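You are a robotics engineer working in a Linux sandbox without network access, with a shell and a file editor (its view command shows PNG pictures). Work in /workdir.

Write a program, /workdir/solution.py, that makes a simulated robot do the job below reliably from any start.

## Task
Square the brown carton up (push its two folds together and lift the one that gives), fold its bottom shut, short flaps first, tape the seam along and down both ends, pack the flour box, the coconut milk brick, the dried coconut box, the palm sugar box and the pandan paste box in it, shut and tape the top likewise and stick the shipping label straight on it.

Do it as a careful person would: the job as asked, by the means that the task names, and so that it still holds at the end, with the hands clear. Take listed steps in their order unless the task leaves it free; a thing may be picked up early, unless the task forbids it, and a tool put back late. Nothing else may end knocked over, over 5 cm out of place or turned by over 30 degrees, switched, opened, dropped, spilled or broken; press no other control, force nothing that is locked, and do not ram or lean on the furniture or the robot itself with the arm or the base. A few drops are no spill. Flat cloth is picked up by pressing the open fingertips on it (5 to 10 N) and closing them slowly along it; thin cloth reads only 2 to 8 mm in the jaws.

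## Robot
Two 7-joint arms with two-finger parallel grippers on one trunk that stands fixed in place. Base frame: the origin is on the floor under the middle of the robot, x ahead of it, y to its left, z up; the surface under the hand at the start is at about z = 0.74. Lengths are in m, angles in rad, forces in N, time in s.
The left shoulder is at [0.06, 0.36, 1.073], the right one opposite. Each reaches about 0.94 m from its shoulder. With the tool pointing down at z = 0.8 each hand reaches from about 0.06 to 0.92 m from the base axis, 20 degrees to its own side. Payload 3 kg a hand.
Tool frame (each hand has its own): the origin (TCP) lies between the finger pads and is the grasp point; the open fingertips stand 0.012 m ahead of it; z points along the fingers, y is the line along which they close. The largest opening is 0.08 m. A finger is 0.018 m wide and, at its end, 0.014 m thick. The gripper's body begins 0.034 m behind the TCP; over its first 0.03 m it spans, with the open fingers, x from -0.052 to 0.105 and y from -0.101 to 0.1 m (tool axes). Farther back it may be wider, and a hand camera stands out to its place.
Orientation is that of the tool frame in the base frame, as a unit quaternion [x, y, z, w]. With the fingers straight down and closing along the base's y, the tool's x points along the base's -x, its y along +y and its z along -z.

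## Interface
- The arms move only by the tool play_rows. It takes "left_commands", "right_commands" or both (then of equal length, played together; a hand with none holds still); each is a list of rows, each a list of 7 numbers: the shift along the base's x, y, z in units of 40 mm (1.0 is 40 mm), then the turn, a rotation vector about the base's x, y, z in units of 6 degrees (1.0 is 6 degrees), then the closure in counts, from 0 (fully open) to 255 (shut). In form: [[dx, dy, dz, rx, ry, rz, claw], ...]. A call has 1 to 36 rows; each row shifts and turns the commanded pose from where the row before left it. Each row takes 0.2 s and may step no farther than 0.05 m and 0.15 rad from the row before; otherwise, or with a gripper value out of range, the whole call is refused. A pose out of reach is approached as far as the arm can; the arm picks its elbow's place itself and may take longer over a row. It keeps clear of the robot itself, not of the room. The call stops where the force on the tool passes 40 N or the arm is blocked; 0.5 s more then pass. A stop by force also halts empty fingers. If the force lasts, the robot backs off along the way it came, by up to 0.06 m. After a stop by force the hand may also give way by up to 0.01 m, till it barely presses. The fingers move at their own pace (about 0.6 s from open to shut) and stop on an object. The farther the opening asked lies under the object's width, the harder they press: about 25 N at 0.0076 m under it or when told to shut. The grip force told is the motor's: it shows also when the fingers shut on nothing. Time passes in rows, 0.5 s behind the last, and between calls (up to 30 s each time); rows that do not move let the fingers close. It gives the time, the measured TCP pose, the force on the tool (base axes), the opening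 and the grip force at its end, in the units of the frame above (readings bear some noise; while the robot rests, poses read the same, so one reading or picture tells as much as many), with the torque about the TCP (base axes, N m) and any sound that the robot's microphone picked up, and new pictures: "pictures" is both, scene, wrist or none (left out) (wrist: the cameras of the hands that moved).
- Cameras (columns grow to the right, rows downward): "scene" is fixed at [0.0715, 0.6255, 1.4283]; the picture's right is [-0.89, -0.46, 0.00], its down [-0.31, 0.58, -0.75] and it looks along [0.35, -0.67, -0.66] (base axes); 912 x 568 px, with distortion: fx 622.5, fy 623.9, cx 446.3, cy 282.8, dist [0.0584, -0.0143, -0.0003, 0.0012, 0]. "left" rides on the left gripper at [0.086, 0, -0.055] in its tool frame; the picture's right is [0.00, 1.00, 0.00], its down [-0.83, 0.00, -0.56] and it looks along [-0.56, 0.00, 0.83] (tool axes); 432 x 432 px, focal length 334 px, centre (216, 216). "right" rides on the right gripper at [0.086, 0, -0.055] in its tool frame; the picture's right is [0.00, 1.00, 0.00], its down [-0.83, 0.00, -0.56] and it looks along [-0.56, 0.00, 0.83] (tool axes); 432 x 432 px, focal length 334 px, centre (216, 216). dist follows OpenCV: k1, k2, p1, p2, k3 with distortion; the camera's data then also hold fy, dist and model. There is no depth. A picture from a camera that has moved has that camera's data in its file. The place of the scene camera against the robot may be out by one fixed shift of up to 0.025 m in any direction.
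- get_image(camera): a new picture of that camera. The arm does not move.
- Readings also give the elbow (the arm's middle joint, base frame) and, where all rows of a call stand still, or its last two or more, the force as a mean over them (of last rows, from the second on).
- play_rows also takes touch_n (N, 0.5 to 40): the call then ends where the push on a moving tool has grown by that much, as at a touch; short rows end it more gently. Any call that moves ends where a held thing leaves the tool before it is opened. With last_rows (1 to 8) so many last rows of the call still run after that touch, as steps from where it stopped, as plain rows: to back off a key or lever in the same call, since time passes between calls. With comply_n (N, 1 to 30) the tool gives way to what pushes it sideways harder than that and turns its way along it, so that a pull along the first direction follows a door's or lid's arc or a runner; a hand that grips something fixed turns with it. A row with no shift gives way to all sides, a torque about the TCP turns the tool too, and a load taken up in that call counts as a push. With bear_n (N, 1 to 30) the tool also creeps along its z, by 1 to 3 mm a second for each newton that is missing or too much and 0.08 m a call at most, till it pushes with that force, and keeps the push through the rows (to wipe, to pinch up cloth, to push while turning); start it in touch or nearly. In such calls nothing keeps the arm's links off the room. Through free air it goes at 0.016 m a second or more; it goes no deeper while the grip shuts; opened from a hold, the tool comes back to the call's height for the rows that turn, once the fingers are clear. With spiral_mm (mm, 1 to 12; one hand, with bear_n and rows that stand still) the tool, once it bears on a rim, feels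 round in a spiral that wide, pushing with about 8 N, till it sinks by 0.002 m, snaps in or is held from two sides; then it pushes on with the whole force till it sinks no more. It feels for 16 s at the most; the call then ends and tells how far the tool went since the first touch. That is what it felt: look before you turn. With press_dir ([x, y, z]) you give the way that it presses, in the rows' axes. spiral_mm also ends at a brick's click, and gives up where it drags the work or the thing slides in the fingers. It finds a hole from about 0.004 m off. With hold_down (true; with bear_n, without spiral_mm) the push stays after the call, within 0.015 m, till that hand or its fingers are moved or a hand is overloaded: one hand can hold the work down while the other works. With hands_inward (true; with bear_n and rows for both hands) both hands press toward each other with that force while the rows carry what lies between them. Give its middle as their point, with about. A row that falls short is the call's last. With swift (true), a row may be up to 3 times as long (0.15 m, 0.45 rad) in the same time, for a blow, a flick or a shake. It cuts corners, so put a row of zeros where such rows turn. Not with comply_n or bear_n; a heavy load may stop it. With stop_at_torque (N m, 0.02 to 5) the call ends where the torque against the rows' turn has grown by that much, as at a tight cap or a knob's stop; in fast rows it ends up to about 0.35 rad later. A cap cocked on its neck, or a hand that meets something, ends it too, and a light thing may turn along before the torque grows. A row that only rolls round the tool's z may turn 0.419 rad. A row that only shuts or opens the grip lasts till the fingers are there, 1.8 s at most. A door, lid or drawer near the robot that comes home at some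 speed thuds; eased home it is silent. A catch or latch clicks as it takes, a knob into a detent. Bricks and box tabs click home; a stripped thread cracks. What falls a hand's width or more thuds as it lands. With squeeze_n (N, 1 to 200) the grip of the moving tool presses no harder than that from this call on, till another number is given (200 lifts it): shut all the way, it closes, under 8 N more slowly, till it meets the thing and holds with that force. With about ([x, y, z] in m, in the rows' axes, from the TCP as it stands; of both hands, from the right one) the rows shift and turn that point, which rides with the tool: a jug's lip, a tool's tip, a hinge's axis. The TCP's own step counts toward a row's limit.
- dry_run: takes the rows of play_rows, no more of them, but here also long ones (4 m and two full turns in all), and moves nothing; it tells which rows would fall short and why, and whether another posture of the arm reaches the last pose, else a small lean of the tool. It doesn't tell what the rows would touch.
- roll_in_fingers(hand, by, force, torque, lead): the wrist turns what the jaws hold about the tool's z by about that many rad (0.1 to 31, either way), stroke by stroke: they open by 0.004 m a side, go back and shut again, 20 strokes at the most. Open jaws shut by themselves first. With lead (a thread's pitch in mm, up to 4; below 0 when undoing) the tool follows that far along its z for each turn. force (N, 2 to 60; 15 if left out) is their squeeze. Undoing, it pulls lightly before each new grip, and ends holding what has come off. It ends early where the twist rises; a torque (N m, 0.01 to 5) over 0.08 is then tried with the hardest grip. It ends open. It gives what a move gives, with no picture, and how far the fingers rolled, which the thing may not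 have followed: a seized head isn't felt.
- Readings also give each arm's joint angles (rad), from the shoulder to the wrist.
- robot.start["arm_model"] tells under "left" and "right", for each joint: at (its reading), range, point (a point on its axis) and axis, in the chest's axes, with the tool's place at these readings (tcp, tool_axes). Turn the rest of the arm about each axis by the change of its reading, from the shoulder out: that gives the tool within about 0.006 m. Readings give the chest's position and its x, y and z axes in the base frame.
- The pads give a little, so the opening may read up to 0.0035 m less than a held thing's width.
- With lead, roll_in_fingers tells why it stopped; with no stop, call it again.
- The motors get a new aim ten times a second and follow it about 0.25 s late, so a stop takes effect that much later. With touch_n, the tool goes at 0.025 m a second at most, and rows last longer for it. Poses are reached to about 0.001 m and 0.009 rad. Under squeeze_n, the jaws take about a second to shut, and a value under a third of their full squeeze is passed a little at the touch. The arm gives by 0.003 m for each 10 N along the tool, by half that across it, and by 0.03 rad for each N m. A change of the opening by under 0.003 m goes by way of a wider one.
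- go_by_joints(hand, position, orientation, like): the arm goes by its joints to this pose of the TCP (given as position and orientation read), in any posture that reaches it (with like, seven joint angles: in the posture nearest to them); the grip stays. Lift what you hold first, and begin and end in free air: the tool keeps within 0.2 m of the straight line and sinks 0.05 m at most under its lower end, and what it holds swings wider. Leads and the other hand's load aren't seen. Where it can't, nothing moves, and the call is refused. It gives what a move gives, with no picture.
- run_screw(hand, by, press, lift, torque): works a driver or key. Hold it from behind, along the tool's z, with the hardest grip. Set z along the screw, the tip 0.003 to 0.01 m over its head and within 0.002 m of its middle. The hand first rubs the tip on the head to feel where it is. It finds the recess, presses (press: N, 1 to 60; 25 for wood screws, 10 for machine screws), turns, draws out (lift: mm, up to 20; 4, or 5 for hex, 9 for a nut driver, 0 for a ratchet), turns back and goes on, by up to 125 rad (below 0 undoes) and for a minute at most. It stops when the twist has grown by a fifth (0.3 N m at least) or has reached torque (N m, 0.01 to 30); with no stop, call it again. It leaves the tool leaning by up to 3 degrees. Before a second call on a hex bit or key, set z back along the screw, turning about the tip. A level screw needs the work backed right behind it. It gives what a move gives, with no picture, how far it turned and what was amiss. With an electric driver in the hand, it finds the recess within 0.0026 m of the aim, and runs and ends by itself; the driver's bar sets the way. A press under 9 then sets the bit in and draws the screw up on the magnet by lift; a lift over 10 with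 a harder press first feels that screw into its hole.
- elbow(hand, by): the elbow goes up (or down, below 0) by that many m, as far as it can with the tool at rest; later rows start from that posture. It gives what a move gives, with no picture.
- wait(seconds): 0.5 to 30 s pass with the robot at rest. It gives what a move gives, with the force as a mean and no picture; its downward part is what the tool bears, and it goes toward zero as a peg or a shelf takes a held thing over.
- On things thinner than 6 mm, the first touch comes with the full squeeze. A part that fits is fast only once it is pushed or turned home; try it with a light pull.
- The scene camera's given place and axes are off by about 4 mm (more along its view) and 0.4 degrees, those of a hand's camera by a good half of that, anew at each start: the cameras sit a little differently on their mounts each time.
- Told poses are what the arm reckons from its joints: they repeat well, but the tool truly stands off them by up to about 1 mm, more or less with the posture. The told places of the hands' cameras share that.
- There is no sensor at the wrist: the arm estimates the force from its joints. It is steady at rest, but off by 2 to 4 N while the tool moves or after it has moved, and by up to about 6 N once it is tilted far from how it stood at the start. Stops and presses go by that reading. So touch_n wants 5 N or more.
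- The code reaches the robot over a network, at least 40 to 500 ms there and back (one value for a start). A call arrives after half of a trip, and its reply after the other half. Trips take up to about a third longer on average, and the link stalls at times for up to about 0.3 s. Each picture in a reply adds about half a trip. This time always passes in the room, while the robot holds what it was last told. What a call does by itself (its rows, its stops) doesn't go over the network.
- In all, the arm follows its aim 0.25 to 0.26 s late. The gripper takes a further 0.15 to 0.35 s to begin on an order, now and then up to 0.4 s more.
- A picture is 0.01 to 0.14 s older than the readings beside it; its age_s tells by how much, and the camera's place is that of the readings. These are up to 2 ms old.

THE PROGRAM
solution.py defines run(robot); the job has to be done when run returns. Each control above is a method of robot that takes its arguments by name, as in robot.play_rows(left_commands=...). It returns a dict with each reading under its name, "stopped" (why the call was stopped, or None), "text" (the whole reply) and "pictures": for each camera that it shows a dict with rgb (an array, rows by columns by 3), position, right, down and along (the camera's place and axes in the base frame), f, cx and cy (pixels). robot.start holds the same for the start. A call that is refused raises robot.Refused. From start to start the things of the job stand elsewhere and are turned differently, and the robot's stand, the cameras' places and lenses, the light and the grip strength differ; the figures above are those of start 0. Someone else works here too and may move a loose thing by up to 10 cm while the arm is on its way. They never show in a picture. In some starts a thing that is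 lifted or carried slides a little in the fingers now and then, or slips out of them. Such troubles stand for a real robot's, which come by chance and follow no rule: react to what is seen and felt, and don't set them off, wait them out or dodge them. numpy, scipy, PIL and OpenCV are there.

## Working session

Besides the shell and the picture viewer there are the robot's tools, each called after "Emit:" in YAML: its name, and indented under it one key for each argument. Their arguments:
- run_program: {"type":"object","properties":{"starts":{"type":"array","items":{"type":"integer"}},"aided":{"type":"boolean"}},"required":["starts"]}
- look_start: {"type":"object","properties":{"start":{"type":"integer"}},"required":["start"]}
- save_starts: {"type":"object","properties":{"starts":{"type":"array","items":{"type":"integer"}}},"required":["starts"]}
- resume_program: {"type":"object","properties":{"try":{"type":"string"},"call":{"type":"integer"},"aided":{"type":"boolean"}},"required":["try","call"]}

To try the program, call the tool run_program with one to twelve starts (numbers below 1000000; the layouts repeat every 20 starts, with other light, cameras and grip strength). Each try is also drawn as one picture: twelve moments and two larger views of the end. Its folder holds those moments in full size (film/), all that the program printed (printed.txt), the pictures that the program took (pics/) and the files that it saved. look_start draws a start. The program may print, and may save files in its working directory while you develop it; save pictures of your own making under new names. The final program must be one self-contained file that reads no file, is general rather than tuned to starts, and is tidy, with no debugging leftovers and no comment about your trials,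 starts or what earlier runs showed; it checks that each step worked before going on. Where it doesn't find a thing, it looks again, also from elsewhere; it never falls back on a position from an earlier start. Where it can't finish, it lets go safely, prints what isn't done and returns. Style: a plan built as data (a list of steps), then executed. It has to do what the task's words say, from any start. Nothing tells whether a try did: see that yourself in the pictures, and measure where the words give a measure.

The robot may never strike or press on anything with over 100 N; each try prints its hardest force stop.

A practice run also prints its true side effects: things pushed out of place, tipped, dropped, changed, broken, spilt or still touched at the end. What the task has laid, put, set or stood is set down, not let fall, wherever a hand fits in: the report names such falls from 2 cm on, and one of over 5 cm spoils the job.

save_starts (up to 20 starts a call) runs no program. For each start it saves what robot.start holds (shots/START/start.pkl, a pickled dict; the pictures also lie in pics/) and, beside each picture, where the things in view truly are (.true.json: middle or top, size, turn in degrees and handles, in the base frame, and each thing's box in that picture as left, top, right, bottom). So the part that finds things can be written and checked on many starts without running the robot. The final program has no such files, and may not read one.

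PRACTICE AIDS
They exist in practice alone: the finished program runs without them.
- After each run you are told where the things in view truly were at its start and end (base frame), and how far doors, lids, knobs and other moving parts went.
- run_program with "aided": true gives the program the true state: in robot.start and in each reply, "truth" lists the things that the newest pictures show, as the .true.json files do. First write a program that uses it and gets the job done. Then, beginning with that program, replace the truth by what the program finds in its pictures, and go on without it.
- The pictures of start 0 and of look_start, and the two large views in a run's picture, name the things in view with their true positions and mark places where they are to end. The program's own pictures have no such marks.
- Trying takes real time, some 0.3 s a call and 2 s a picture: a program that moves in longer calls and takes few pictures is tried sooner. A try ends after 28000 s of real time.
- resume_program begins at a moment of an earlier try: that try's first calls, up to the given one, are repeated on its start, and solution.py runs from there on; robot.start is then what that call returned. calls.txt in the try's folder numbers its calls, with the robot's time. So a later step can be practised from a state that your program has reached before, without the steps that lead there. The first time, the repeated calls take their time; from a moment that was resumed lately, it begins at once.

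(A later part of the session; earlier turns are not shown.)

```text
truly, parts that move: brown carton back top flap turns from 90 (shut) to 0 (open) degrees: 0 at the start, 0 to 90.3 on the way, 90.1 at the end; brown carton back wall turns from 90 (shut) to 0 (open) degrees: 178 at the start, 46.9 to 178 on the way, 90.1 at the end; brown carton back bottom flap turns from 90 (shut) to 0 (open) degrees: 0 at the start, 0 to 90.3 on the way, 90 at the end; brown carton front top flap turns from 90 (shut) to 0 (open) degrees: 0 at the start, -0.3 to 90.3 on the way, 90.3 at the end; brown carton left top flap turns from 90 (shut) to 0 (open) degrees: 0 at the start, -19.3 to 104.6 on the way, 90 at the end; brown carton left wall turns from 90 (shut) to 0 (open) degrees: 2 at the start, 2 to 133.1 on the way, 89.9 at the end; brown carton left bottom flap turns from 90 (shut) to 0 (open) degrees: 0 at the start, 0 to 113.2 on the way, 89.7 at the end; brown carton front bottom flap turns from 90 (shut) to 0 (open) degrees: 0 at the start, 0 to 90.3 on the way, 90 at the end
stick the label on: stopped in row 23 (left hand): the force on the tool passed its limit at 40 N (the readings are from after the stop)
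stick the label on: stopped in row 23 (left hand): the force on the tool passed its limit at 40 N (the readings are from after the stop)
stick the label on: stopped in row 23 (left hand): the force on the tool passed its limit at 40 N (the readings are from after the stop)
stick the label on: stopped in row 23 (left hand): the force on the tool passed its limit at 40 N (the readings are from after the stop)

start 14: the program ran to its end; ended at 1207 s after 434 calls; force stops 0; side effects: none; picture: runs/071_start14/film.png
truly, at the start (base frame, m): brown carton middle [0.464, -0.006, 0.742], turned -79.0 degrees; flour box middle [0.453, 0.178, 0.76], turned 2.0 degrees; brown carton inside top [0.42, -0.015, 0.828], turned -79.0 degrees; coconut milk brick middle [0.459, 0.33, 0.758], turned 8.0 degrees; dried coconut box middle [0.688, 0.101, 0.759], turned -10.0 degrees; palm sugar box middle [0.681, -0.007, 0.757], turned -171.0 degrees; pandan paste box middle [0.561, 0.221, 0.757], turned -71.0 degrees; shipping label middle [0.646, 0.308, 0.815], turned -84.0 degrees; wooden pusher middle [0.553, 0.425, 0.781], turned -90.0 degrees; crank handle middle [0.441, 0.476, 0.753], turned 0.0 degrees; label feeder middle [0.672, 0.311, 0.777], turned -84.0 degrees; brown carton left bottom flap middle [0.369, 0.011, 0.749], turned to 0.0 degrees (shut 90.0, open 0.0); brown carton front bottom flap middle [0.372, -0.024, 0.742], turned to 0.0 degrees (shut 90.0, open 0.0); brown carton left wall middle [0.457, 0.029, 0.749], turned to 2.0 degrees (shut 90.0, open 0.0); brown carton back bottom flap middle [0.405, -0.191, 0.752], turned to 0.0 degrees (shut 90.0, open 0.0); brown carton back wall middle [0.497, -0.173, 0.752], turned to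 178.0 degrees (shut 90.0, open 0.0)
truly, at the end (base frame, m): brown carton middle [0.564, -0.067, 0.792], turned -49.0 degrees; shipping label middle [0.538, -0.103, 0.845], turned -139.0 degrees; red tape gun middle [0.556, -0.41, 0.769], turned 12.0 degrees; brown carton back top flap middle [0.466, -0.153, 0.843], turned to 90.0 degrees (shut 90.0, open 0.0); brown carton right top flap middle [0.55, -0.183, 0.839], turned to 89.9 degrees (shut 90.0, open 0.0); wooden pusher middle [0.553, 0.425, 0.781], turned -90.0 degrees; crank handle middle [0.441, 0.476, 0.753], turned 0.0 degrees; brown carton back wall middle [0.433, -0.181, 0.792], turned to 90.1 degrees (shut 90.0, open 0.0); brown carton right wall middle [0.579, -0.215, 0.792], turned to 89.9 degrees (shut 90.0, open 0.0); thumb nut middle [0.413, 0.573, 0.754], turned 90.0 degrees; label feeder middle [0.671, 0.311, 0.777], turned -84.0 degrees; brown carton front top flap middle [0.531, -0.095, 0.843], turned to 90.2 degrees (shut 90.0, open 0.0); red checked napkin middle [0.555, -0.664, 0.763], its own corners [[0.555, -0.57, 0.741], [0.655, -0.627, 0.741], [0.584, -0.714, 0.744], [0.464, -0.649, 0.741]], 19% lying open; brown carton left top flap middle [0.446, -0.065, 0.839], turned to 89.9 degrees (shut 90.0, open 0.0); thumb nut middle [0.413, 0.635, 0.754], turned 90.0 degrees
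truly, parts that move: brown carton left bottom flap turns from 90 (shut) to 0 (open) degrees: 0 at the start, 0 to 109.4 on the way, 89.7 at the end; brown carton front bottom flap turns from 90 (shut) to 0 (open) degrees: 0 at the start, 0 to 90.3 on the way, 90 at the end; brown carton left wall turns from 90 (shut) to 0 (open) degrees: 2 at the start, 2 to 133 on the way, 89.9 at the end; brown carton back bottom flap turns from 90 (shut) to 0 (open) degrees: 0 at the start, 0 to 90.3 on the way, 90 at the end; brown carton back wall turns from 90 (shut) to 0 (open) degrees: 178 at the start, 47 to 178 on the way, 90.1 at the end; brown carton right bottom flap turns from 90 (shut) to 0 (open) degrees: -0 at the start, -0 to 110.9 on the way, 89.7 at the end; brown carton right wall turns from 90 (shut) to 0 (open) degrees: 2 at the start, 2 to 133 on the way, 89.9 at the end; brown carton left top flap turns from 90 (shut) to 0 (open) degrees: 0 at the start, -22.9 to 104.5 on the way, 89.9 at the end

start 16: the program ran to its end; ended at 1358 s after 452 calls; force stops 0; side effects: pandan paste box was let fall 3 cm into its place; picture: runs/071_start16/film.png
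truly, at the start (base frame, m): flour box middle [0.407, 0.086, 0.76], turned 8.0 degrees; brown carton inside top [0.392, -0.098, 0.828], turned -92.0 degrees; coconut milk brick middle [0.363, 0.185, 0.758], turned 46.0 degrees; dried coconut box middle [0.614, -0.023, 0.759], turned -104.0 degrees; palm sugar box middle [0.621, -0.345, 0.757], turned 18.0 degrees; shipping label middle [0.688, 0.117, 0.815], turned -51.0 degrees; label feeder middle [0.708, 0.133, 0.777], turned -51.0 degrees; carton leaflet middle [0.777, -0.179, 0.873], turned -90.0 degrees; press leaflet middle [0.792, -0.245, 1.383], turned -90.0 degrees; brown carton back top flap middle [0.525, -0.273, 0.752], turned to 0.0 degrees (shut 90.0, open 0.0); wooden pusher middle [0.453, 0.325, 0.781], turned -90.0 degrees; brown carton right top flap middle [0.52, -0.308, 0.745], turned to -0.0 degrees (shut 90.0, open 0.0); brown carton front top flap middle [0.53, -0.103, 0.742], turned to 0.0 degrees (shut 90.0, open 0.0); brown carton back wall middle [0.431, -0.27, 0.752], turned to 178.0 degrees (shut 90.0, open 0.0); brown carton left top flap middle [0.528, -0.068, 0.749], turned to 0.0 degrees (shut 90.0, open 0.0); brown carton right wall middle [0.43, -0.305, 0.745], turned to 2.0 degrees (shut 90.0, open 0.0)
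truly, at the end (base frame, m): brown carton middle [0.499, -0.066, 0.792], turned -47.0 degrees; shipping label middle [0.471, -0.103, 0.846], turned -136.0 degrees; wooden pusher middle [0.453, 0.325, 0.781], turned -90.0 degrees; red tape gun middle [0.456, -0.48, 0.769], turned 9.0 degrees; crank handle middle [0.34, 0.376, 0.753], turned 0.0 degrees; brown carton right top flap middle [0.49, -0.183, 0.839], turned to 89.9 degrees (shut 90.0, open 0.0); brown carton back top flap middle [0.404, -0.156, 0.843], turned to 89.9 degrees (shut 90.0, open 0.0); brown carton right wall middle [0.519, -0.214, 0.792], turned to 89.9 degrees (shut 90.0, open 0.0); brown carton back wall middle [0.373, -0.185, 0.792], turned to 90.1 degrees (shut 90.0, open 0.0); grater frame middle [0.523, 0.56, 0.812], turned -90.0 degrees; brown carton front top flap middle [0.467, -0.096, 0.843], turned to 90.2 degrees (shut 90.0, open 0.0); brown carton left top flap middle [0.382, -0.069, 0.839], turned to 89.9 degrees (shut 90.0, open 0.0)
truly, parts that move: brown carton back top flap turns from 90 (shut) to 0 (open) degrees: 0 at the start, 0 to 90.3 on the way, 89.9 at the end; brown carton right top flap turns from 90 (shut) to 0 (open) degrees: -0 at the start, -1.5 to 107.4 on the way, 89.9 at the end; brown carton front top flap turns from 90 (shut) to 0 (open) degrees: 0 at the start, -1.3 to 90.3 on the way, 90.2 at the end; brown carton back wall turns from 90 (shut) to 0 (open) degrees: 178 at the start, 46.9 to 178 on the way, 90.1 at the end; brown carton left top flap turns from 90 (shut) to 0 (open) degrees: 0 at the start, -25.8 to 103 on the way, 89.9 at the end; brown carton right wall turns from 90 (shut) to 0 (open) degrees: 2 at the start, 2 to 133.1 on the way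, 89.9 at the end; brown carton left wall turns from 90 (shut) to 0 (open) degrees: 2 at the start, 2 to 133.1 on the way, 89.9 at the end; brown carton left bottom flap turns from 90 (shut) to 0 (open) degrees: 0 at the start, 0 to 111.4 on the way, 89.7 at the end

start 17: the program ran to its end; ended at 1116 s after 397 calls; force stops 3, the hardest at 40 N; side effects: none; picture: runs/071_start17/film.png
truly, at the start (base frame, m): brown carton middle [0.393, -0.054, 0.742], turned -89.0 degrees; flour box middle [0.337, 0.182, 0.76], turned -13.0 degrees; brown carton inside top [0.349, -0.055, 0.828], turned -89.0 degrees; coconut milk brick middle [0.341, 0.321, 0.758], turned 39.0 degrees; dried coconut box middle [0.596, -0.058, 0.759], turned 99.0 degrees; palm sugar box middle [0.581, -0.235, 0.757], turned -80.0 degrees; pandan paste box middle [0.465, 0.214, 0.757], turned -90.0 degrees; shipping label middle [0.567, 0.262, 0.815], turned -63.0 degrees; brown carton back top flap middle [0.489, -0.223, 0.752], turned to 0.0 degrees (shut 90.0, open 0.0); brown carton right top flap middle [0.486, -0.258, 0.745], turned to -0.0 degrees (shut 90.0, open 0.0); carton leaflet middle [0.774, -0.145, 0.873], turned -89.0 degrees; label feeder middle [0.59, 0.274, 0.777], turned -63.0 degrees; wooden pusher middle [0.453, 0.375, 0.781], turned -90.0 degrees; brown carton back wall middle [0.396, -0.224, 0.752], turned to 178.0 degrees (shut 90.0, open 0.0); brown carton front top flap middle [0.487, -0.053, 0.742], turned to 0.0 degrees (shut 90.0, open 0.0); brown carton right wall middle [0.396, -0.26, 0.745], turned to 2.0 degrees (shut 90.0, open 0.0)
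truly, at the end (base frame, m): brown carton middle [0.528, -0.101, 0.792], turned -90.0 degrees; flour box middle [0.456, -0.008, 0.767], turned 0.0 degrees; dried coconut box middle [0.459, -0.095, 0.763], turned 180.0 degrees; pandan paste box middle [0.484, 0.277, 0.757], turned -90.0 degrees; shipping label middle [0.567, 0.262, 0.815], turned -63.0 degrees; brown carton right top flap middle [0.441, -0.223, 0.883], turned to -0.2 degrees (shut 90.0, open 0.0); wooden pusher middle [0.453, 0.375, 0.781], turned -90.0 degrees; red tape gun middle [0.491, -0.411, 0.769], turned 19.0 degrees; crank handle middle [0.34, 0.426, 0.753], turned 0.0 degrees; brown carton right wall middle [0.44, -0.223, 0.793], turned to 89.8 degrees (shut 90.0, open 0.0); brown carton left top flap middle [0.442, 0.029, 0.882], turned to -9.8 degrees (shut 90.0, open 0.0); label feeder middle [0.59, 0.274, 0.777], turned -63.0 degrees; brown carton back top flap middle [0.355, -0.1, 0.887], turned to 1.2 degrees (shut 90.0, open 0.0); brown carton left wall middle [0.442, 0.021, 0.793], turned to 89.8 degrees (shut 90.0, open 0.0); red checked napkin middle [0.455, -0.714, 0.763], its own corners [[0.455, -0.619, 0.741], [0.555, -0.677, 0.741], [0.485, -0.764, 0.744], [0.365, -0.698, 0.741]], 19% lying open; brown carton back wall middle [0.354, -0.1, 0.793], turned to 90.2 degrees (shut 90.0, open 0.0)
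truly, parts that move: brown carton back top flap turns from 90 (shut) to 0 (open) degrees: 0 at the start, 0 to 5.9 on the way, 1.2 at the end; brown carton right top flap turns from 90 (shut) to 0 (open) degrees: -0 at the start, -0.2 to -0 on the way, -0.2 at the end; brown carton back wall turns from 90 (shut) to 0 (open) degrees: 178 at the start, 46.7 to 178 on the way, 90.2 at the end; brown carton front top flap turns from 90 (shut) to 0 (open) degrees: 0 at the start, -0.7 to 3.1 on the way, -0 at the end; brown carton right wall turns from 90 (shut) to 0 (open) degrees: 2 at the start, 2 to 133.3 on the way, 89.8 at the end; brown carton left wall turns from 90 (shut) to 0 (open) degrees: 2 at the start, 2 to 119 on the way, 89.8 at the end; brown carton back bottom flap turns from 90 (shut) to 0 (open) degrees: 0 at the start, -5.8 to 90.3 on the way, 89.8 at the end; brown carton left top flap turns from 90 (shut) to 0 (open) degrees: 0 at the start, -27.8 to 0 on the way, -9.8 at the end
fold the short bottom flaps: stopped in row 15 (right hand): the force on the tool passed its limit at 40 N (the readings are from after the stop)
pack the pandan paste box: the fingers have missed the pandan paste box
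pack the pandan paste box: stopped in row 27 (left hand): the force on the tool passed its limit at 40 N (the readings are from after the stop)
pack the pandan paste box: stopped in row 27 (left hand): the force on the tool passed its limit at 40 N (the readings are from after the stop)
pack the pandan paste box: something is in the way of the pandan paste box

start 18: the program ran to its end; ended at 1484 s after 534 calls; force stops 0; side effects: none; picture: runs/071_start18/film.png
truly, at the start (base frame, m): brown carton middle [0.531, -0.1, 0.742], turned -88.0 degrees; flour box middle [0.605, 0.11, 0.76], turned -105.0 degrees; brown carton inside top [0.486, -0.101, 0.828], turned -88.0 degrees; coconut milk brick middle [0.468, 0.105, 0.758], turned 115.0 degrees; dried coconut box middle [0.778, -0.045, 0.759], turned -89.0 degrees; palm sugar box middle [0.747, -0.16, 0.757], turned -101.0 degrees; pandan paste box middle [0.518, 0.242, 0.757], turned 15.0 degrees; shipping label middle [0.742, 0.184, 0.815], turned -97.0 degrees; brown carton back wall middle [0.536, -0.269, 0.752], turned to 178.0 degrees (shut 90.0, open 0.0); wooden pusher middle [0.603, 0.325, 0.781], turned -90.0 degrees; brown carton right wall middle [0.538, -0.305, 0.745], turned to 2.0 degrees (shut 90.0, open 0.0); brown carton back bottom flap middle [0.443, -0.272, 0.752], turned to 0.0 degrees (shut 90.0, open 0.0); brown carton back top flap middle [0.63, -0.266, 0.752], turned to 0.0 degrees (shut 90.0, open 0.0); brown carton right bottom flap middle [0.448, -0.307, 0.745], turned to -0.0 degrees (shut 90.0, open 0.0); brown carton right top flap middle [0.628, -0.302, 0.745], turned to -0.0 degrees (shut 90.0, open 0.0); crank handle middle [0.49, 0.376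, 0.753], turned 0.0 degrees
truly, at the end (base frame, m): brown carton middle [0.548, -0.094, 0.792], turned -49.0 degrees; flour box middle [0.441, -0.065, 0.767], turned -139.0 degrees; shipping label middle [0.52, -0.13, 0.845], turned -139.0 degrees; brown carton back top flap middle [0.45, -0.18, 0.843], turned to 90.0 degrees (shut 90.0, open 0.0); brown carton back wall middle [0.417, -0.208, 0.792], turned to 90.1 degrees (shut 90.0, open 0.0); brown carton right top flap middle [0.534, -0.21, 0.839], turned to 89.9 degrees (shut 90.0, open 0.0); brown carton left top flap middle [0.431, -0.091, 0.839], turned to 89.9 degrees (shut 90.0, open 0.0); brown carton right wall middle [0.563, -0.243, 0.792], turned to 89.9 degrees (shut 90.0, open 0.0); brown carton front top flap middle [0.516, -0.122, 0.843], turned to 90.2 degrees (shut 90.0, open 0.0); brown carton back bottom flap middle [0.45, -0.18, 0.742], turned to 90.0 degrees (shut 90.0, open 0.0); crank handle middle [0.49, 0.376, 0.753], turned 0.0 degrees; thumb nut middle [0.463, 0.473, 0.754], turned 90.0 degrees; brown carton left wall middle [0.403, -0.059, 0.792], turned to 89.9 degrees (shut 90.0, open 0.0); wooden pusher middle [0.603, 0.325, 0.781], turned -90.0 degrees; thumb nut middle [0.463, 0.535, 0.754], turned 90.0 degrees; red tape gun middle [0.61, -0.483, 0.769], turned 15.0 degrees
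truly, parts that move: brown carton back wall turns from 90 (shut) to 0 (open) degrees: 178 at the start, 46.9 to 178 on the way, 90.1 at the end; brown carton right wall turns from 90 (shut) to 0 (open) degrees: 2 at the start, 2 to 133.1 on the way, 89.9 at the end; brown carton back bottom flap turns from 90 (shut) to 0 (open) degrees: 0 at the start, 0 to 90.3 on the way, 90 at the end; brown carton back top flap turns from 90 (shut) to 0 (open) degrees: 0 at the start, -0.1 to 90.3 on the way, 90 at the end; brown carton right bottom flap turns from 90 (shut) to 0 (open) degrees: -0 at the start, -0 to 110.9 on the way, 89.7 at the end; brown carton right top flap turns from 90 (shut) to 0 (open) degrees: -0 at the start, -0.8 to 105.2 on the way, 89.9 at the end; brown carton left bottom flap turns from 90 (shut) to 0 (open) degrees: 0 at the start, 0 to 112.8 on the way, 89.7 at the end; brown carton front bottom flap turns from 90 (shut) to 0 (open) degrees: 0 at the start, 0 to 90.3 on the way, 90 at the end
pack the palm sugar box: stopped in row 7 (right hand): the held thing left the tool
tape the top: the tape has not stuck all along

start 8: the program ran to its end; ended at 1525 s after 537 calls; force stops 2, the hardest at 49 N; side effects: none; picture: runs/071_start8/film.png
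truly, at the start (base frame, m): brown carton middle [0.583, -0.1, 0.742], turned -90.0 degrees; flour box middle [0.577, 0.158, 0.76], turned 115.0 degrees; brown carton inside top [0.538, -0.1, 0.828], turned -90.0 degrees; coconut milk brick middle [0.461, 0.242, 0.758], turned 30.0 degrees; dried coconut box middle [0.771, -0.055, 0.759], turned -92.0 degrees; palm sugar box middle [0.771, -0.295, 0.757], turned -87.0 degrees; pandan paste box middle [0.711, 0.087, 0.757], turned -15.0 degrees; shipping label middle [0.703, 0.19, 0.815], turned -90.0 degrees; brown carton back bottom flap middle [0.489, -0.27, 0.752], turned to 0.0 degrees (shut 90.0, open 0.0); brown carton right bottom flap middle [0.493, -0.305, 0.745], turned to -0.0 degrees (shut 90.0, open 0.0); brown carton back wall middle [0.583, -0.27, 0.752], turned to 178.0 degrees (shut 90.0, open 0.0); label feeder middle [0.729, 0.19, 0.777], turned -90.0 degrees; wooden pusher middle [0.603, 0.325, 0.781], turned -90.0 degrees; brown carton right wall middle [0.583, -0.305, 0.745], turned to 2.0 degrees (shut 90.0, open 0.0); brown carton back top flap middle [0.677, -0.27, 0.752], turned to 0.0 degrees (shut 90.0, open 0.0); brown carton right top flap middle [0.673, -0.305, 0.745], turned to -0.0 degrees (shut 90.0, open 0.0)
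truly, at the end (base frame, m): brown carton middle [0.576, -0.061, 0.792], turned -47.0 degrees; shipping label middle [0.541, -0.088, 0.845], turned -137.0 degrees; crank handle middle [0.49, 0.376, 0.753], turned 0.0 degrees; thumb nut middle [0.463, 0.473, 0.754], turned 90.0 degrees; brown carton back top flap middle [0.48, -0.15, 0.843], turned to 89.9 degrees (shut 90.0, open 0.0); wooden pusher middle [0.603, 0.325, 0.781], turned -90.0 degrees; brown carton right top flap middle [0.565, -0.178, 0.839], turned to 89.9 degrees (shut 90.0, open 0.0); brown carton back wall middle [0.448, -0.179, 0.792], turned to 90.1 degrees (shut 90.0, open 0.0); thumb nut middle [0.463, 0.535, 0.754], turned 90.0 degrees; red tape gun middle [0.616, -0.52, 0.769], turned 11.0 degrees; brown carton right wall middle [0.595, -0.21, 0.792], turned to 89.9 degrees (shut 90.0, open 0.0); brown carton front top flap middle [0.544, -0.091, 0.843], turned to 90.2 degrees (shut 90.0, open 0.0); bearing block middle [0.468, 0.605, 0.762], turned -90.0 degrees; pinned roller middle [0.544, 0.57, 0.763], turned -180.0 degrees; brown carton left top flap middle [0.459, -0.063, 0.839], turned to 89.9 degrees (shut 90.0, open 0.0); brown carton back bottom flap middle [0.48, -0.15, 0.742], turned to 90.0 degrees (shut 90.0, open 0.0)
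truly, parts that move: brown carton back bottom flap turns from 90 (shut) to 0 (open) degrees: 0 at the start, 0 to 90.3 on the way, 90 at the end; brown carton right bottom flap turns from 90 (shut) to 0 (open) degrees: -0 at the start, -0 to 110.5 on the way, 89.7 at the end; brown carton back wall turns from 90 (shut) to 0 (open) degrees: 178 at the start, 47.1 to 178 on the way, 90.1 at the end; brown carton right wall turns from 90 (shut) to 0 (open) degrees: 2 at the start, 2 to 132.9 on the way, 89.9 at the end; brown carton back top flap turns from 90 (shut) to 0 (open) degrees: 0 at the start, 0 to 90.3 on the way, 89.9 at the end; brown carton right top flap turns from 90 (shut) to 0 (open) degrees: -0 at the start, -1.2 to 104.2 on the way, 89.9 at the end; brown carton left bottom flap turns from 90 (shut) to 0 (open) degrees: 0 at the start, 0 to 113.3 on the way, 89.7 at the end; brown carton front bottom flap turns from 90 (shut) to 0 (open) degrees: 0 at the start, 0 to 90.3 on the way, 90 at the end
pack the pandan paste box: something is in the way of the pandan paste box
pack the pandan paste box: stopped in row 14 (right hand): the force on the tool passed its limit at 40 N (the readings are from after the stop)
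pack the pandan paste box: something is in the way of the pandan paste box
swing it round for the gun: stopped in row 3 (left hand): the force on the tool passed its limit at 49 N (the readings are from after the stop)

start 10: the program ran to its end; ended at 1359 s after 477 calls; force stops 0; side effects: none; picture: runs/071_start10/film.png
truly, at the start (base frame, m): brown carton middle [0.382, -0.046, 0.742], turned -79.0 degrees; flour box middle [0.351, 0.126, 0.76], turned 179.0 degrees; brown carton inside top [0.338, -0.055, 0.828], turned -79.0 degrees; coconut milk brick middle [0.302, 0.239, 0.758], turned -61.0 degrees; dried coconut box middle [0.591, 0.019, 0.759], turned -94.0 degrees; palm sugar box middle [0.633, -0.125, 0.757], turned -95.0 degrees; pandan paste box middle [0.496, 0.25, 0.757], turned -80.0 degrees; shipping label middle [0.58, 0.18, 0.815], turned -100.0 degrees; brown carton back top flap middle [0.507, -0.194, 0.752], turned to 0.0 degrees (shut 90.0, open 0.0); brown carton back wall middle [0.415, -0.212, 0.752], turned to 178.0 degrees (shut 90.0, open 0.0); brown carton front top flap middle [0.474, -0.027, 0.742], turned to 0.0 degrees (shut 90.0, open 0.0); brown carton left top flap middle [0.463, 0.006, 0.749], turned to 0.0 degrees (shut 90.0, open 0.0); brown carton left wall middle [0.375, -0.011, 0.749], turned to 2.0 degrees (shut 90.0, open 0.0); label feeder middle [0.605, 0.176, 0.777], turned -100.0 degrees; brown carton back bottom flap middle [0.323, -0.231, 0.752], turned to 0.0 degrees (shut 90.0, open 0.0); brown carton front bottom flap middle [0.29, -0.064, 0.742], turned to 0.0 degrees (shut 90.0, open 0.0)
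truly, at the end (base frame, m): brown carton middle [0.499, -0.077, 0.792], turned -52.0 degrees; shipping label middle [0.473, -0.112, 0.845], turned -142.0 degrees; brown carton back top flap middle [0.396, -0.157, 0.843], turned to 90.0 degrees (shut 90.0, open 0.0); brown carton right top flap middle [0.479, -0.192, 0.839], turned to 89.9 degrees (shut 90.0, open 0.0); brown carton back wall middle [0.362, -0.184, 0.792], turned to 90.1 degrees (shut 90.0, open 0.0); brown carton right wall middle [0.506, -0.226, 0.792], turned to 89.9 degrees (shut 90.0, open 0.0); brown carton front top flap middle [0.465, -0.103, 0.843], turned to 90.2 degrees (shut 90.0, open 0.0); red tape gun middle [0.49, -0.448, 0.769], turned 18.0 degrees; wooden pusher middle [0.453, 0.375, 0.781], turned -90.0 degrees; brown carton left top flap middle [0.382, -0.068, 0.839], turned to 89.9 degrees (shut 90.0, open 0.0); brown carton left wall middle [0.356, -0.034, 0.792], turned to 89.9 degrees (shut 90.0, open 0.0); label feeder middle [0.606, 0.176, 0.777], turned -100.0 degrees
truly, parts that move: brown carton back top flap turns from 90 (shut) to 0 (open) degrees: 0 at the start, 0 to 90.3 on the way, 90 at the end; brown carton back wall turns from 90 (shut) to 0 (open) degrees: 178 at the start, 47.4 to 178 on the way, 90.1 at the end; brown carton front top flap turns from 90 (shut) to 0 (open) degrees: 0 at the start, -1 to 90.3 on the way, 90.2 at the end; brown carton left top flap turns from 90 (shut) to 0 (open) degrees: 0 at the start, -22.9 to 102.9 on the way, 89.9 at the end; brown carton left wall turns from 90 (shut) to 0 (open) degrees: 2 at the start, 2 to 132.6 on the way, 89.9 at the end; brown carton back bottom flap turns from 90 (shut) to 0 (open) degrees: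 0 at the start, 0 to 90.3 on the way, 90 at the end; brown carton front bottom flap turns from 90 (shut) to 0 (open) degrees: 0 at the start, 0 to 90.3 on the way, 90 at the end; brown carton left bottom flap turns from 90 (shut) to 0 (open) degrees: 0 at the start, 0 to 110.1 on the way, 89.7 at the end
pack the dried coconut box: stopped in row 7 (left hand): the held thing left the tool

start 15: the program ran to its end; ended at 1390 s after 497 calls; force stops 0; side effects: none; picture: runs/071_start15/film.png
truly, at the start (base frame, m): brown carton middle [0.422, 0.001, 0.742], turned -88.0 degrees; flour box middle [0.41, 0.194, 0.76], turned -149.0 degrees; brown carton inside top [0.378, -0.001, 0.828], turned -88.0 degrees; coconut milk brick middle [0.4, 0.323, 0.758], turned -96.0 degrees; dried coconut box middle [0.61, 0.089, 0.759], turned -82.0 degrees; palm sugar box middle [0.668, -0.136, 0.757], turned -88.0 degrees; pandan paste box middle [0.599, 0.252, 0.757], turned 89.0 degrees; shipping label middle [0.688, 0.222, 0.815], turned -88.0 degrees; brown carton back top flap middle [0.522, -0.166, 0.752], turned to 0.0 degrees (shut 90.0, open 0.0); wooden pusher middle [0.503, 0.425, 0.781], turned -90.0 degrees; brown carton right top flap middle [0.519, -0.201, 0.745], turned to -0.0 degrees (shut 90.0, open 0.0); carton leaflet middle [0.822, -0.096, 0.873], turned -91.0 degrees; brown carton front top flap middle [0.516, 0.004, 0.742], turned to 0.0 degrees (shut 90.0, open 0.0); brown carton back wall middle [0.428, -0.169, 0.752], turned to 178.0 degrees (shut 90.0, open 0.0); brown carton left top flap middle [0.511, 0.039, 0.749], turned to 0.0 degrees (shut 90.0, open 0.0); brown carton right wall middle [0.429, -0.204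, 0.745], turned to 2.0 degrees (shut 90.0, open 0.0)
truly, at the end (base frame, m): brown carton middle [0.552, -0.046, 0.792], turned -47.0 degrees; shipping label middle [0.521, -0.079, 0.845], turned -137.0 degrees; red tape gun middle [0.495, -0.375, 0.769], turned 11.0 degrees; brown carton right top flap middle [0.541, -0.163, 0.839], turned to 89.9 degrees (shut 90.0, open 0.0); brown carton back top flap middle [0.455, -0.135, 0.843], turned to 90.0 degrees (shut 90.0, open 0.0); brown carton back wall middle [0.424, -0.164, 0.792], turned to 90.0 degrees (shut 90.0, open 0.0); brown carton right wall middle [0.57, -0.195, 0.792], turned to 90.0 degrees (shut 90.0, open 0.0); red checked napkin middle [0.505, -0.664, 0.763], its own corners [[0.505, -0.57, 0.741], [0.605, -0.627, 0.741], [0.534, -0.714, 0.744], [0.414, -0.649, 0.741]], 19% lying open; brown carton front top flap middle [0.52, -0.076, 0.843], turned to 90.2 degrees (shut 90.0, open 0.0); thumb nut middle [0.363, 0.635, 0.754], turned 90.0 degrees; brown carton left top flap middle [0.434, -0.047, 0.839], turned to 89.9 degrees (shut 90.0, open 0.0); brown carton left wall middle [0.405, -0.015, 0.792], turned to 90.0 degrees (shut 90.0, open 0.0)
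truly, parts that move: brown carton back top flap turns from 90 (shut) to 0 (open) degrees: 0 at the start, 0 to 90.3 on the way, 90 at the end; brown carton right top flap turns from 90 (shut) to 0 (open) degrees: -0 at the start, -1.5 to 105 on the way, 89.9 at the end; brown carton front top flap turns from 90 (shut) to 0 (open) degrees: 0 at the start, -1.2 to 90.3 on the way, 90.2 at the end; brown carton back wall turns from 90 (shut) to 0 (open) degrees: 178 at the start, 47.1 to 178 on the way, 90 at the end; brown carton left top flap turns from 90 (shut) to 0 (open) degrees: 0 at the start, -18.4 to 103.8 on the way, 89.9 at the end; brown carton right wall turns from 90 (shut) to 0 (open) degrees: 2 at the start, 2 to 132.9 on the way, 90 at the end; brown carton back bottom flap turns from 90 (shut) to 0 (open) degrees: 0 at the start, 0 to 90.3 on the way, 90 at the end; brown carton left wall turns from 90 (shut) to 0 (open) degrees: 2 at the start, 2 to 132.9 on the way, 90 at the end
pack the coconut milk brick: the fingers have missed the coconut milk brick
tape the top: the right hand cannot get there

start 27: the program ran to its end; ended at 1530 s after 576 calls; force stops 1, the hardest at 40 N; side effects: kit flour was dropped, not set down; flour box was let fall 6 cm into its place; picture: runs/071_start27/film.png
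truly, at the start (base frame, m): brown carton middle [0.433, -0.049, 0.742], turned -93.0 degrees; flour box middle [0.463, 0.167, 0.76], turned 174.0 degrees; brown carton inside top [0.388, -0.046, 0.828], turned -93.0 degrees; coconut milk brick middle [0.472, 0.273, 0.758], turned 147.0 degrees; dried coconut box middle [0.663, -0.008, 0.759], turned -99.0 degrees; palm sugar box middle [0.662, -0.243, 0.757], turned -94.0 degrees; pandan paste box middle [0.644, 0.097, 0.757], turned -15.0 degrees; shipping label middle [0.619, 0.264, 0.815], turned -105.0 degrees; label feeder middle [0.644, 0.258, 0.777], turned -105.0 degrees; wooden pusher middle [0.503, 0.375, 0.781], turned -90.0 degrees; brown carton back top flap middle [0.519, -0.223, 0.752], turned to 0.0 degrees (shut 90.0, open 0.0); grater frame middle [0.573, 0.61, 0.812], turned -90.0 degrees; carton leaflet middle [0.827, -0.112, 0.873], turned -89.0 degrees; brown carton back wall middle [0.425, -0.218, 0.752], turned to 178.0 degrees (shut 90.0, open 0.0); grater leaflet middle [0.821, 0.61, 0.873], turned -90.0 degrees; red tape gun middle [0.512, -0.476, 0.769], turned 10.0 degrees
truly, at the end (base frame, m): brown carton middle [0.546, -0.066, 0.792], turned -48.0 degrees; shipping label middle [0.518, -0.099, 0.845], turned -137.0 degrees; wooden pusher middle [0.503, 0.375, 0.781], turned -90.0 degrees; red tape gun middle [0.514, -0.472, 0.769], turned 12.0 degrees; brown carton right top flap middle [0.535, -0.183, 0.839], turned to 89.9 degrees (shut 90.0, open 0.0); brown carton back top flap middle [0.449, -0.154, 0.843], turned to 90.0 degrees (shut 90.0, open 0.0); brown carton back wall middle [0.417, -0.183, 0.792], turned to 90.1 degrees (shut 90.0, open 0.0); brown carton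 right wall middle [0.564, -0.215, 0.792], turned to 89.9 degrees (shut 90.0, open 0.0); label feeder middle [0.644, 0.258, 0.777], turned -105.0 degrees; brown carton front top flap middle [0.514, -0.095, 0.843], turned to 90.2 degrees (shut 90.0, open 0.0); brown carton left top flap middle [0.429, -0.066, 0.839], turned to 89.9 degrees (shut 90.0, open 0.0); red checked napkin middle [0.505, -0.714, 0.763], its own corners [[0.505, -0.619, 0.741], [0.605, -0.677, 0.741], [0.535, -0.764, 0.744], [0.415, -0.698, 0.741]], 19% lying open
truly, parts that move: brown carton back top flap turns from 90 (shut) to 0 (open) degrees: 0 at the start, 0 to 90.3 on the way, 90 at the end; brown carton back wall turns from 90 (shut) to 0 (open) degrees: 178 at the start, 46.9 to 178 on the way, 90.1 at the end; brown carton back bottom flap turns from 90 (shut) to 0 (open) degrees: 0 at the start, 0 to 90.3 on the way, 90 at the end; brown carton left wall turns from 90 (shut) to 0 (open) degrees: 2 at the start, 2 to 133.1 on the way, 89.9 at the end; brown carton front bottom flap turns from 90 (shut) to 0 (open) degrees: 0 at the start, 0 to 90.3 on the way, 90 at the end; brown carton left bottom flap turns from 90 (shut) to 0 (open) degrees: 0 at the start, 0 to 113 on the way, 89.7 at the end; brown carton left top flap turns from 90 (shut) to 0 (open) degrees: 0 at the start, -20.3 to 102.6 on the way, 89.9 at the end; brown carton front top flap turns from 90 (shut) to 0 (open) degrees: 0 at the start, -1.5 to 90.3 on the way, 90.2 at the end
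push the folds together: stopped in row 18 (left hand): the force on the tool passed its limit at 40 N (the readings are from after the stop)
pack the flour box: injected
pack the coconut milk brick: the fingers have missed the coconut milk brick
pack the coconut milk brick: injected
pack the palm sugar box: injected

start 24: the program ran to its end; ended at 1371 s after 544 calls; force stops 2, the hardest at 44 N; side effects: kit coconut was dropped, not set down; dried coconut box was let fall 6 cm into its place; picture: runs/071_start24/film.png
truly, at the start (base frame, m): flour box middle [0.556, 0.106, 0.76], turned 20.0 degrees; brown carton inside top [0.473, -0.104, 0.828], turned -90.0 degrees; coconut milk brick middle [0.492, 0.274, 0.758], turned -14.0 degrees; dried coconut box middle [0.75, 0.028, 0.759], turned -112.0 degrees; palm sugar box middle [0.741, -0.165, 0.757], turned 2.0 degrees; pandan paste box middle [0.663, 0.21, 0.757], turned -151.0 degrees; shipping label middle [0.79, 0.185, 0.815], turned -59.0 degrees; wooden pusher middle [0.603, 0.325, 0.781], turned -90.0 degrees; crank handle middle [0.491, 0.376, 0.753], turned 0.0 degrees; brown carton back wall middle [0.518, -0.273, 0.752], turned to 178.0 degrees (shut 90.0, open 0.0); brown carton back top flap middle [0.612, -0.273, 0.752], turned to 0.0 degrees (shut 90.0, open 0.0); brown carton back bottom flap middle [0.424, -0.274, 0.752], turned to 0.0 degrees (shut 90.0, open 0.0); label feeder middle [0.813, 0.198, 0.777], turned -59.0 degrees; red tape gun middle [0.65, -0.477, 0.769], turned 12.0 degrees; brown carton front top flap middle [0.612, -0.103, 0.742], turned to 0.0 degrees (shut 90.0, open 0.0); brown carton left wall middle [0.518, -0.068, 0.749],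 turned to 2.0 degrees (shut 90.0, open 0.0)
truly, at the end (base frame, m): brown carton middle [0.611, -0.144, 0.792], turned -92.0 degrees; flour box middle [0.518, -0.056, 0.767], turned 6.0 degrees; brown carton inside top [0.524, -0.14, 0.748], turned -92.0 degrees; coconut milk brick middle [0.539, -0.236, 0.765], turned -2.0 degrees; dried coconut box middle [0.548, -0.135, 0.763], turned 177.0 degrees; palm sugar box middle [0.544, -0.183, 0.788], turned -2.0 degrees; pandan paste box middle [0.604, 0.055, 0.757], turned -164.0 degrees; shipping label middle [0.79, 0.185, 0.815], turned -59.0 degrees; brown carton right top flap middle [0.52, -0.262, 0.882], turned to 0.0 degrees (shut 90.0, open 0.0); brown carton right wall middle [0.52, -0.262, 0.792], turned to 89.8 degrees (shut 90.0, open 0.0); brown carton back top flap middle [0.438, -0.137, 0.886], turned to 0.8 degrees (shut 90.0, open 0.0); crank handle middle [0.491, 0.376, 0.753], turned 0.0 degrees; wooden pusher middle [0.603, 0.325, 0.781], turned -90.0 degrees; brown carton front top flap middle [0.612, -0.144, 0.886], turned to -0.9 degrees (shut 90.0, open 0.0); brown carton right bottom flap middle [0.521, -0.219, 0.746], turned to 89.7 degrees (shut 90.0, open 0.0); brown carton back wall middle [0.437, -0.137, 0.793], turned to 90.2 degrees (shut 90.0, open 0.0)
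truly, parts that move: brown carton back wall turns from 90 (shut) to 0 (open) degrees: 178 at the start, 47.5 to 178 on the way, 90.2 at the end; brown carton back top flap turns from 90 (shut) to 0 (open) degrees: 0 at the start, 0 to 5.7 on the way, 0.8 at the end; brown carton back bottom flap turns from 90 (shut) to 0 (open) degrees: 0 at the start, 0 to 90.3 on the way, 89.9 at the end; brown carton front top flap turns from 90 (shut) to 0 (open) degrees: 0 at the start, -1.2 to 3.4 on the way, -0.9 at the end; brown carton left wall turns from 90 (shut) to 0 (open) degrees: 2 at the start, 2 to 132.5 on the way, 89.8 at the end; brown carton left bottom flap turns from 90 (shut) to 0 (open) degrees: 0 at the start, 0 to 113.1 on the way, 89.7 at the end; brown carton front bottom flap turns from 90 (shut) to 0 (open) degrees: 0 at the start, 0 to 90.3 on the way, 89.9 at the end; brown carton left top flap turns from 90 (shut) to 0 (open) degrees: 0 at the start, -27.4 to 0 on the way, -7.9 at the end
tape the bottom: the tape has not stuck all along
swing it back: the right hand cannot get there
swing it back: the right hand cannot get there
pack the flour box: injected
pack the coconut milk brick: stopped in row 10 (left hand): the held thing left the tool
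pack the dried coconut box: injected
pack the palm sugar box: something is in the way of the palm sugar box
pack the pandan paste box: injected
pack the pandan paste box: stopped in row 20 (left hand): the held thing left the tool
pack the pandan paste box: stopped in row 6 (left hand): the force on the tool passed its limit at 44 N (the readings are from after the stop)
pack the pandan paste box: stopped in row 22 (left hand): the force on the tool passed its limit at 40 N (the readings are from after the stop)
```

```bash
cd /workdir; cp -r src bak/071; ./tb 071 | cut -c1-210
```

```text
== start6
  12 reach_in:1713,reach_in:1422 row 18 (left hand): held thing left tool; commanded pose is   #194 |L 393 -101 1012 F 1 -3 -0 w32 |R 420 -422 1078 F -1 -2 -0 w80 thud
  12 take_box:1393 row 7 (left hand):  40 N  #237 |L 362 -1 866 F 2 -1 0 w68 |R 422 -420 1080 F 0 0 -1 w80
  21 take_gun:1145 row 14 (right hand): held thing left tool; commanded pose is  #453 |L 351 -18 1141 F 0 -0 -2 w80 |R 542 -502 1086 F -1 1 -0 w0
  22 take_label:1561,grip:186 row 1 (left hand):  40 N  #525 |L 512 239 840 F -1 -3 2 w0 |R 540 -304 1034 F -0 0 -0 w80
== start8
  16 take_box:1397,close_on:1373 something is in way of pandan paste box  #305 |L 721 83 794 F 0 1 -1 w47 |R 420 -419 1080 F -2 -1 -1 w80
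  16 set_down:1443,push_aside:1453 row 14 (right hand):  40 N  #342 |L 399 330 1079 F 0 -1 -2 w80 |R 534 -226 823 F -2 0 6 w80
  16 rearrange:1503,close_on:1373 something is in way of pandan paste box  #362 |L 400 330 1080 F 0 -0 -1 w80 |R 535 -203 837 F -1 2 1 w80
  20 swing_for_gun:1127,move_carton:1019 row 3 (left hand):  49 N  #421 |L 428 -20 860 F -0 -2 5 w29 |R 605 -220 856 F -1 -2 6 w29
== start10
  14 reach_in:1713,reach_in:1422 row 7 (left hand): held thing left tool; commanded pose is n  #245 |L 566 18 982 F -2 -0 -0 w41 |R 419 -420 1078 F -1 0 0 w80
== start11
  7 run_tape:1222 r8 joint 3, 7 at its end (1 is at shoulder); short by 0.008 m and 0.07   #90 |L 408 -44 1135 F 1 0 -1 w80 |R 639 -433 1140 F -1 -3 -2 w22 j7:-0.00
  7 run_tape:1222 r8 joint 3, 7 at its end (1 is at shoulder); short by 0.008 m and 0.07   #113 |L 408 -44 1135 F 1 2 -1 w80 |R 640 -434 1139 F -0 -2 -3 w22 j7:-0.00
  7 run_tape:1222 r8 joint 3, 7 at its end (1 is at shoulder); short by 0.008 m and 0.07   #136 |L 408 -44 1134 F -2 1 -1 w80 |R 640 -433 1139 F -1 -3 -4 w22 j7:0.00
  7 take_gun:1143 row 14 (right hand): held thing left tool; commanded pose is  #156 |L 387 -19 1139 F 2 -0 -0 w80 |R 441 -530 865 F 1 -0 -1 w21
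== start12
  22 stick_label:1603,take_label:1558 row 23 (left hand):  40 N  #395 |L 585 355 869 F 2 -1 3 w50 |R 566 -286 1032 F 0 0 1 w80
  22 stick_label:1603,take_label:1558 row 23 (left hand):  40 N  #410 |L 584 359 870 F -0 -3 5 w50 |R 567 -287 1033 F -1 0 1 w80
  22 stick_label:1603,take_label:1558 row 23 (left hand):  40 N  #425 |L 584 357 870 F -1 -2 4 w50 |R 567 -286 1033 F -0 -0 -0 w80
  22 stick_label:1603,take_label:1558 row 23 (left hand):  40 N  #440 |L 583 360 871 F -0 -2 1 w50 |R 567 -286 1033 F 0 1 2 w80
== start14
== start15
  13 take_box:1397,close_on:1376 fingers have missed coconut milk brick  #216 |L 399 322 773 F -1 -1 1 w0 |R 419 -420 1082 F 4 2 -3 w80
  21 take_gun:1145 r1 arm would meet robot's body; short by 0.007 m and 0.0 rad)"]  #395 |L 402 3 1139 F -0 -1 1 w80 |R 437 -402 885 F 2 2 -4 w22
== start16
== start17
  4 fold_short_flaps:1048 row 15 (right hand):  40 N  #49 |L 408 18 954 F 0 1 1 w30 |R 376 -179 954 F 2 0 4 w30 j4:0.08
  16 take_box:1397,close_on:1376 fingers have missed pandan paste box  #311 |L 463 216 771 F -1 -1 2 w0 |R 420 -420 1080 F -2 0 1 w80
  16 take_box:1393 row 27 (left hand):  40 N  #345 |L 483 289 824 F -4 -1 6 w46 |R 419 -420 1080 F 2 1 1 w80
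  16 take_box:1393 row 27 (left hand):  40 N  #366 |L 483 290 824 F -3 1 2 w46 |R 419 -421 1080 F 2 0 2 w80
  16 take_box:1397,close_on:1373 something is in way of pandan paste box  #389 |L 483 290 824 F -2 1 3 w47 |R 419 -419 1080 F 0 2 2 w80
== start18
  15 reach_in:1713,reach_in:1422 row 7 (right hand): held thing left tool; commanded pose is   #271 |L 400 331 1080 F 0 0 1 w80 |R 726 -161 971 F 1 1 -0 w29
  21  tape has not stuck all along  #436 |L 393 -50 1093 F 3 1 2 w80 |R 567 -254 1092 F 2 1 0 w80
== start24
  7  tape has not stuck all along  #141 |L 471 -65 1140 F 1 2 -1 w80 |R 645 -270 1141 F 0 -0 0 w80
  8 move_carton:1005 r14 arm is stretched; short by 0.006 m and 0.105 rad)']  #222 |L 506 -100 915 F 2 2 -0 w30 |R 709 -340 918 F 0 -1 1 w30
  8 move_carton:1005 r14 arm is stretched; short by 0.005 m and 0.087 rad)']  #234 |L 503 -99 914 F 0 2 2 w30 |R 707 -338 918 F -0 -1 0 w30
  12 reach_in:1712,_drop:1706 injected  #300 |L 524 -129 998 F 1 0 -3 w80 |R 422 -420 1079 F 1 0 0 w80
  13 take_box:1398 row 10 (left hand): held thing left tool; commanded pose is   #343 |L 492 275 834 F -1 1 -0 w15 |R 419 -420 1080 F 1 0 -1 w80
  14 reach_in:1714,_drop:1706 injected  #398 |L 543 -113 842 F 1 1 -1 w80 |R 420 -420 1080 F 0 0 -1 w80
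  15 take_box:1397,close_on:1373 something is in way of palm sugar box  #418 |L 400 330 1080 F -0 1 -1 w80 |R 742 -166 783 F 1 -0 -0 w65
  16 reach_in:1710,_drop:1706 injected  #472 |L 663 210 927 F -0 1 -1 w80 |R 420 -420 1080 F 0 -0 -0 w80 thud
  16 reach_in:1713,reach_in:1422 row 20 (left hand): held thing left tool; commanded pose is   #495 |L 567 -43 1014 F -0 0 -2 w11 |R 420 -422 1079 F 0 -1 0 w80 thud
  16 take_box:1393 row 6 (left hand):  44 N  #523 |L 613 57 914 F 1 1 -1 w66 |R 420 -421 1079 F 1 1 -0 w80
  16 find_box:1367,find:767 row 22 (left hand):  40 N  #536 |L 587 48 917 F 2 2 4 w80 |R 420 -418 1082 F 0 1 -0 w80
== start27
  1 push_folds_together:925 row 18 (left hand):  40 N  #17 |L 441 90 754 F 0 2 1 w46 |R 426 -261 895 F -1 -2 0 w46
  12 reach_in:1714,_drop:1706 injected  #224 |L 466 -156 839 F 1 -1 -2 w80 |R 418 -421 1078 F -1 -0 0 w80
  13 take_box:1397,close_on:1376 fingers have missed coconut milk brick  #266 |L 472 274 774 F 1 -2 -0 w0 |R 420 -420 1080 F -1 1 -0 w80
  13 set_down:1717,_drop:1706 injected  #296 |L 466 -178 820 F -0 -1 -1 w80 |R 420 -420 1080 F -2 0 1 w80
  15 reach_in:1714,_drop:1706 injected  #378 |L 401 331 1080 F -1 -2 -0 w80 |R 459 -14 841 F -2 0 2 w80
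```

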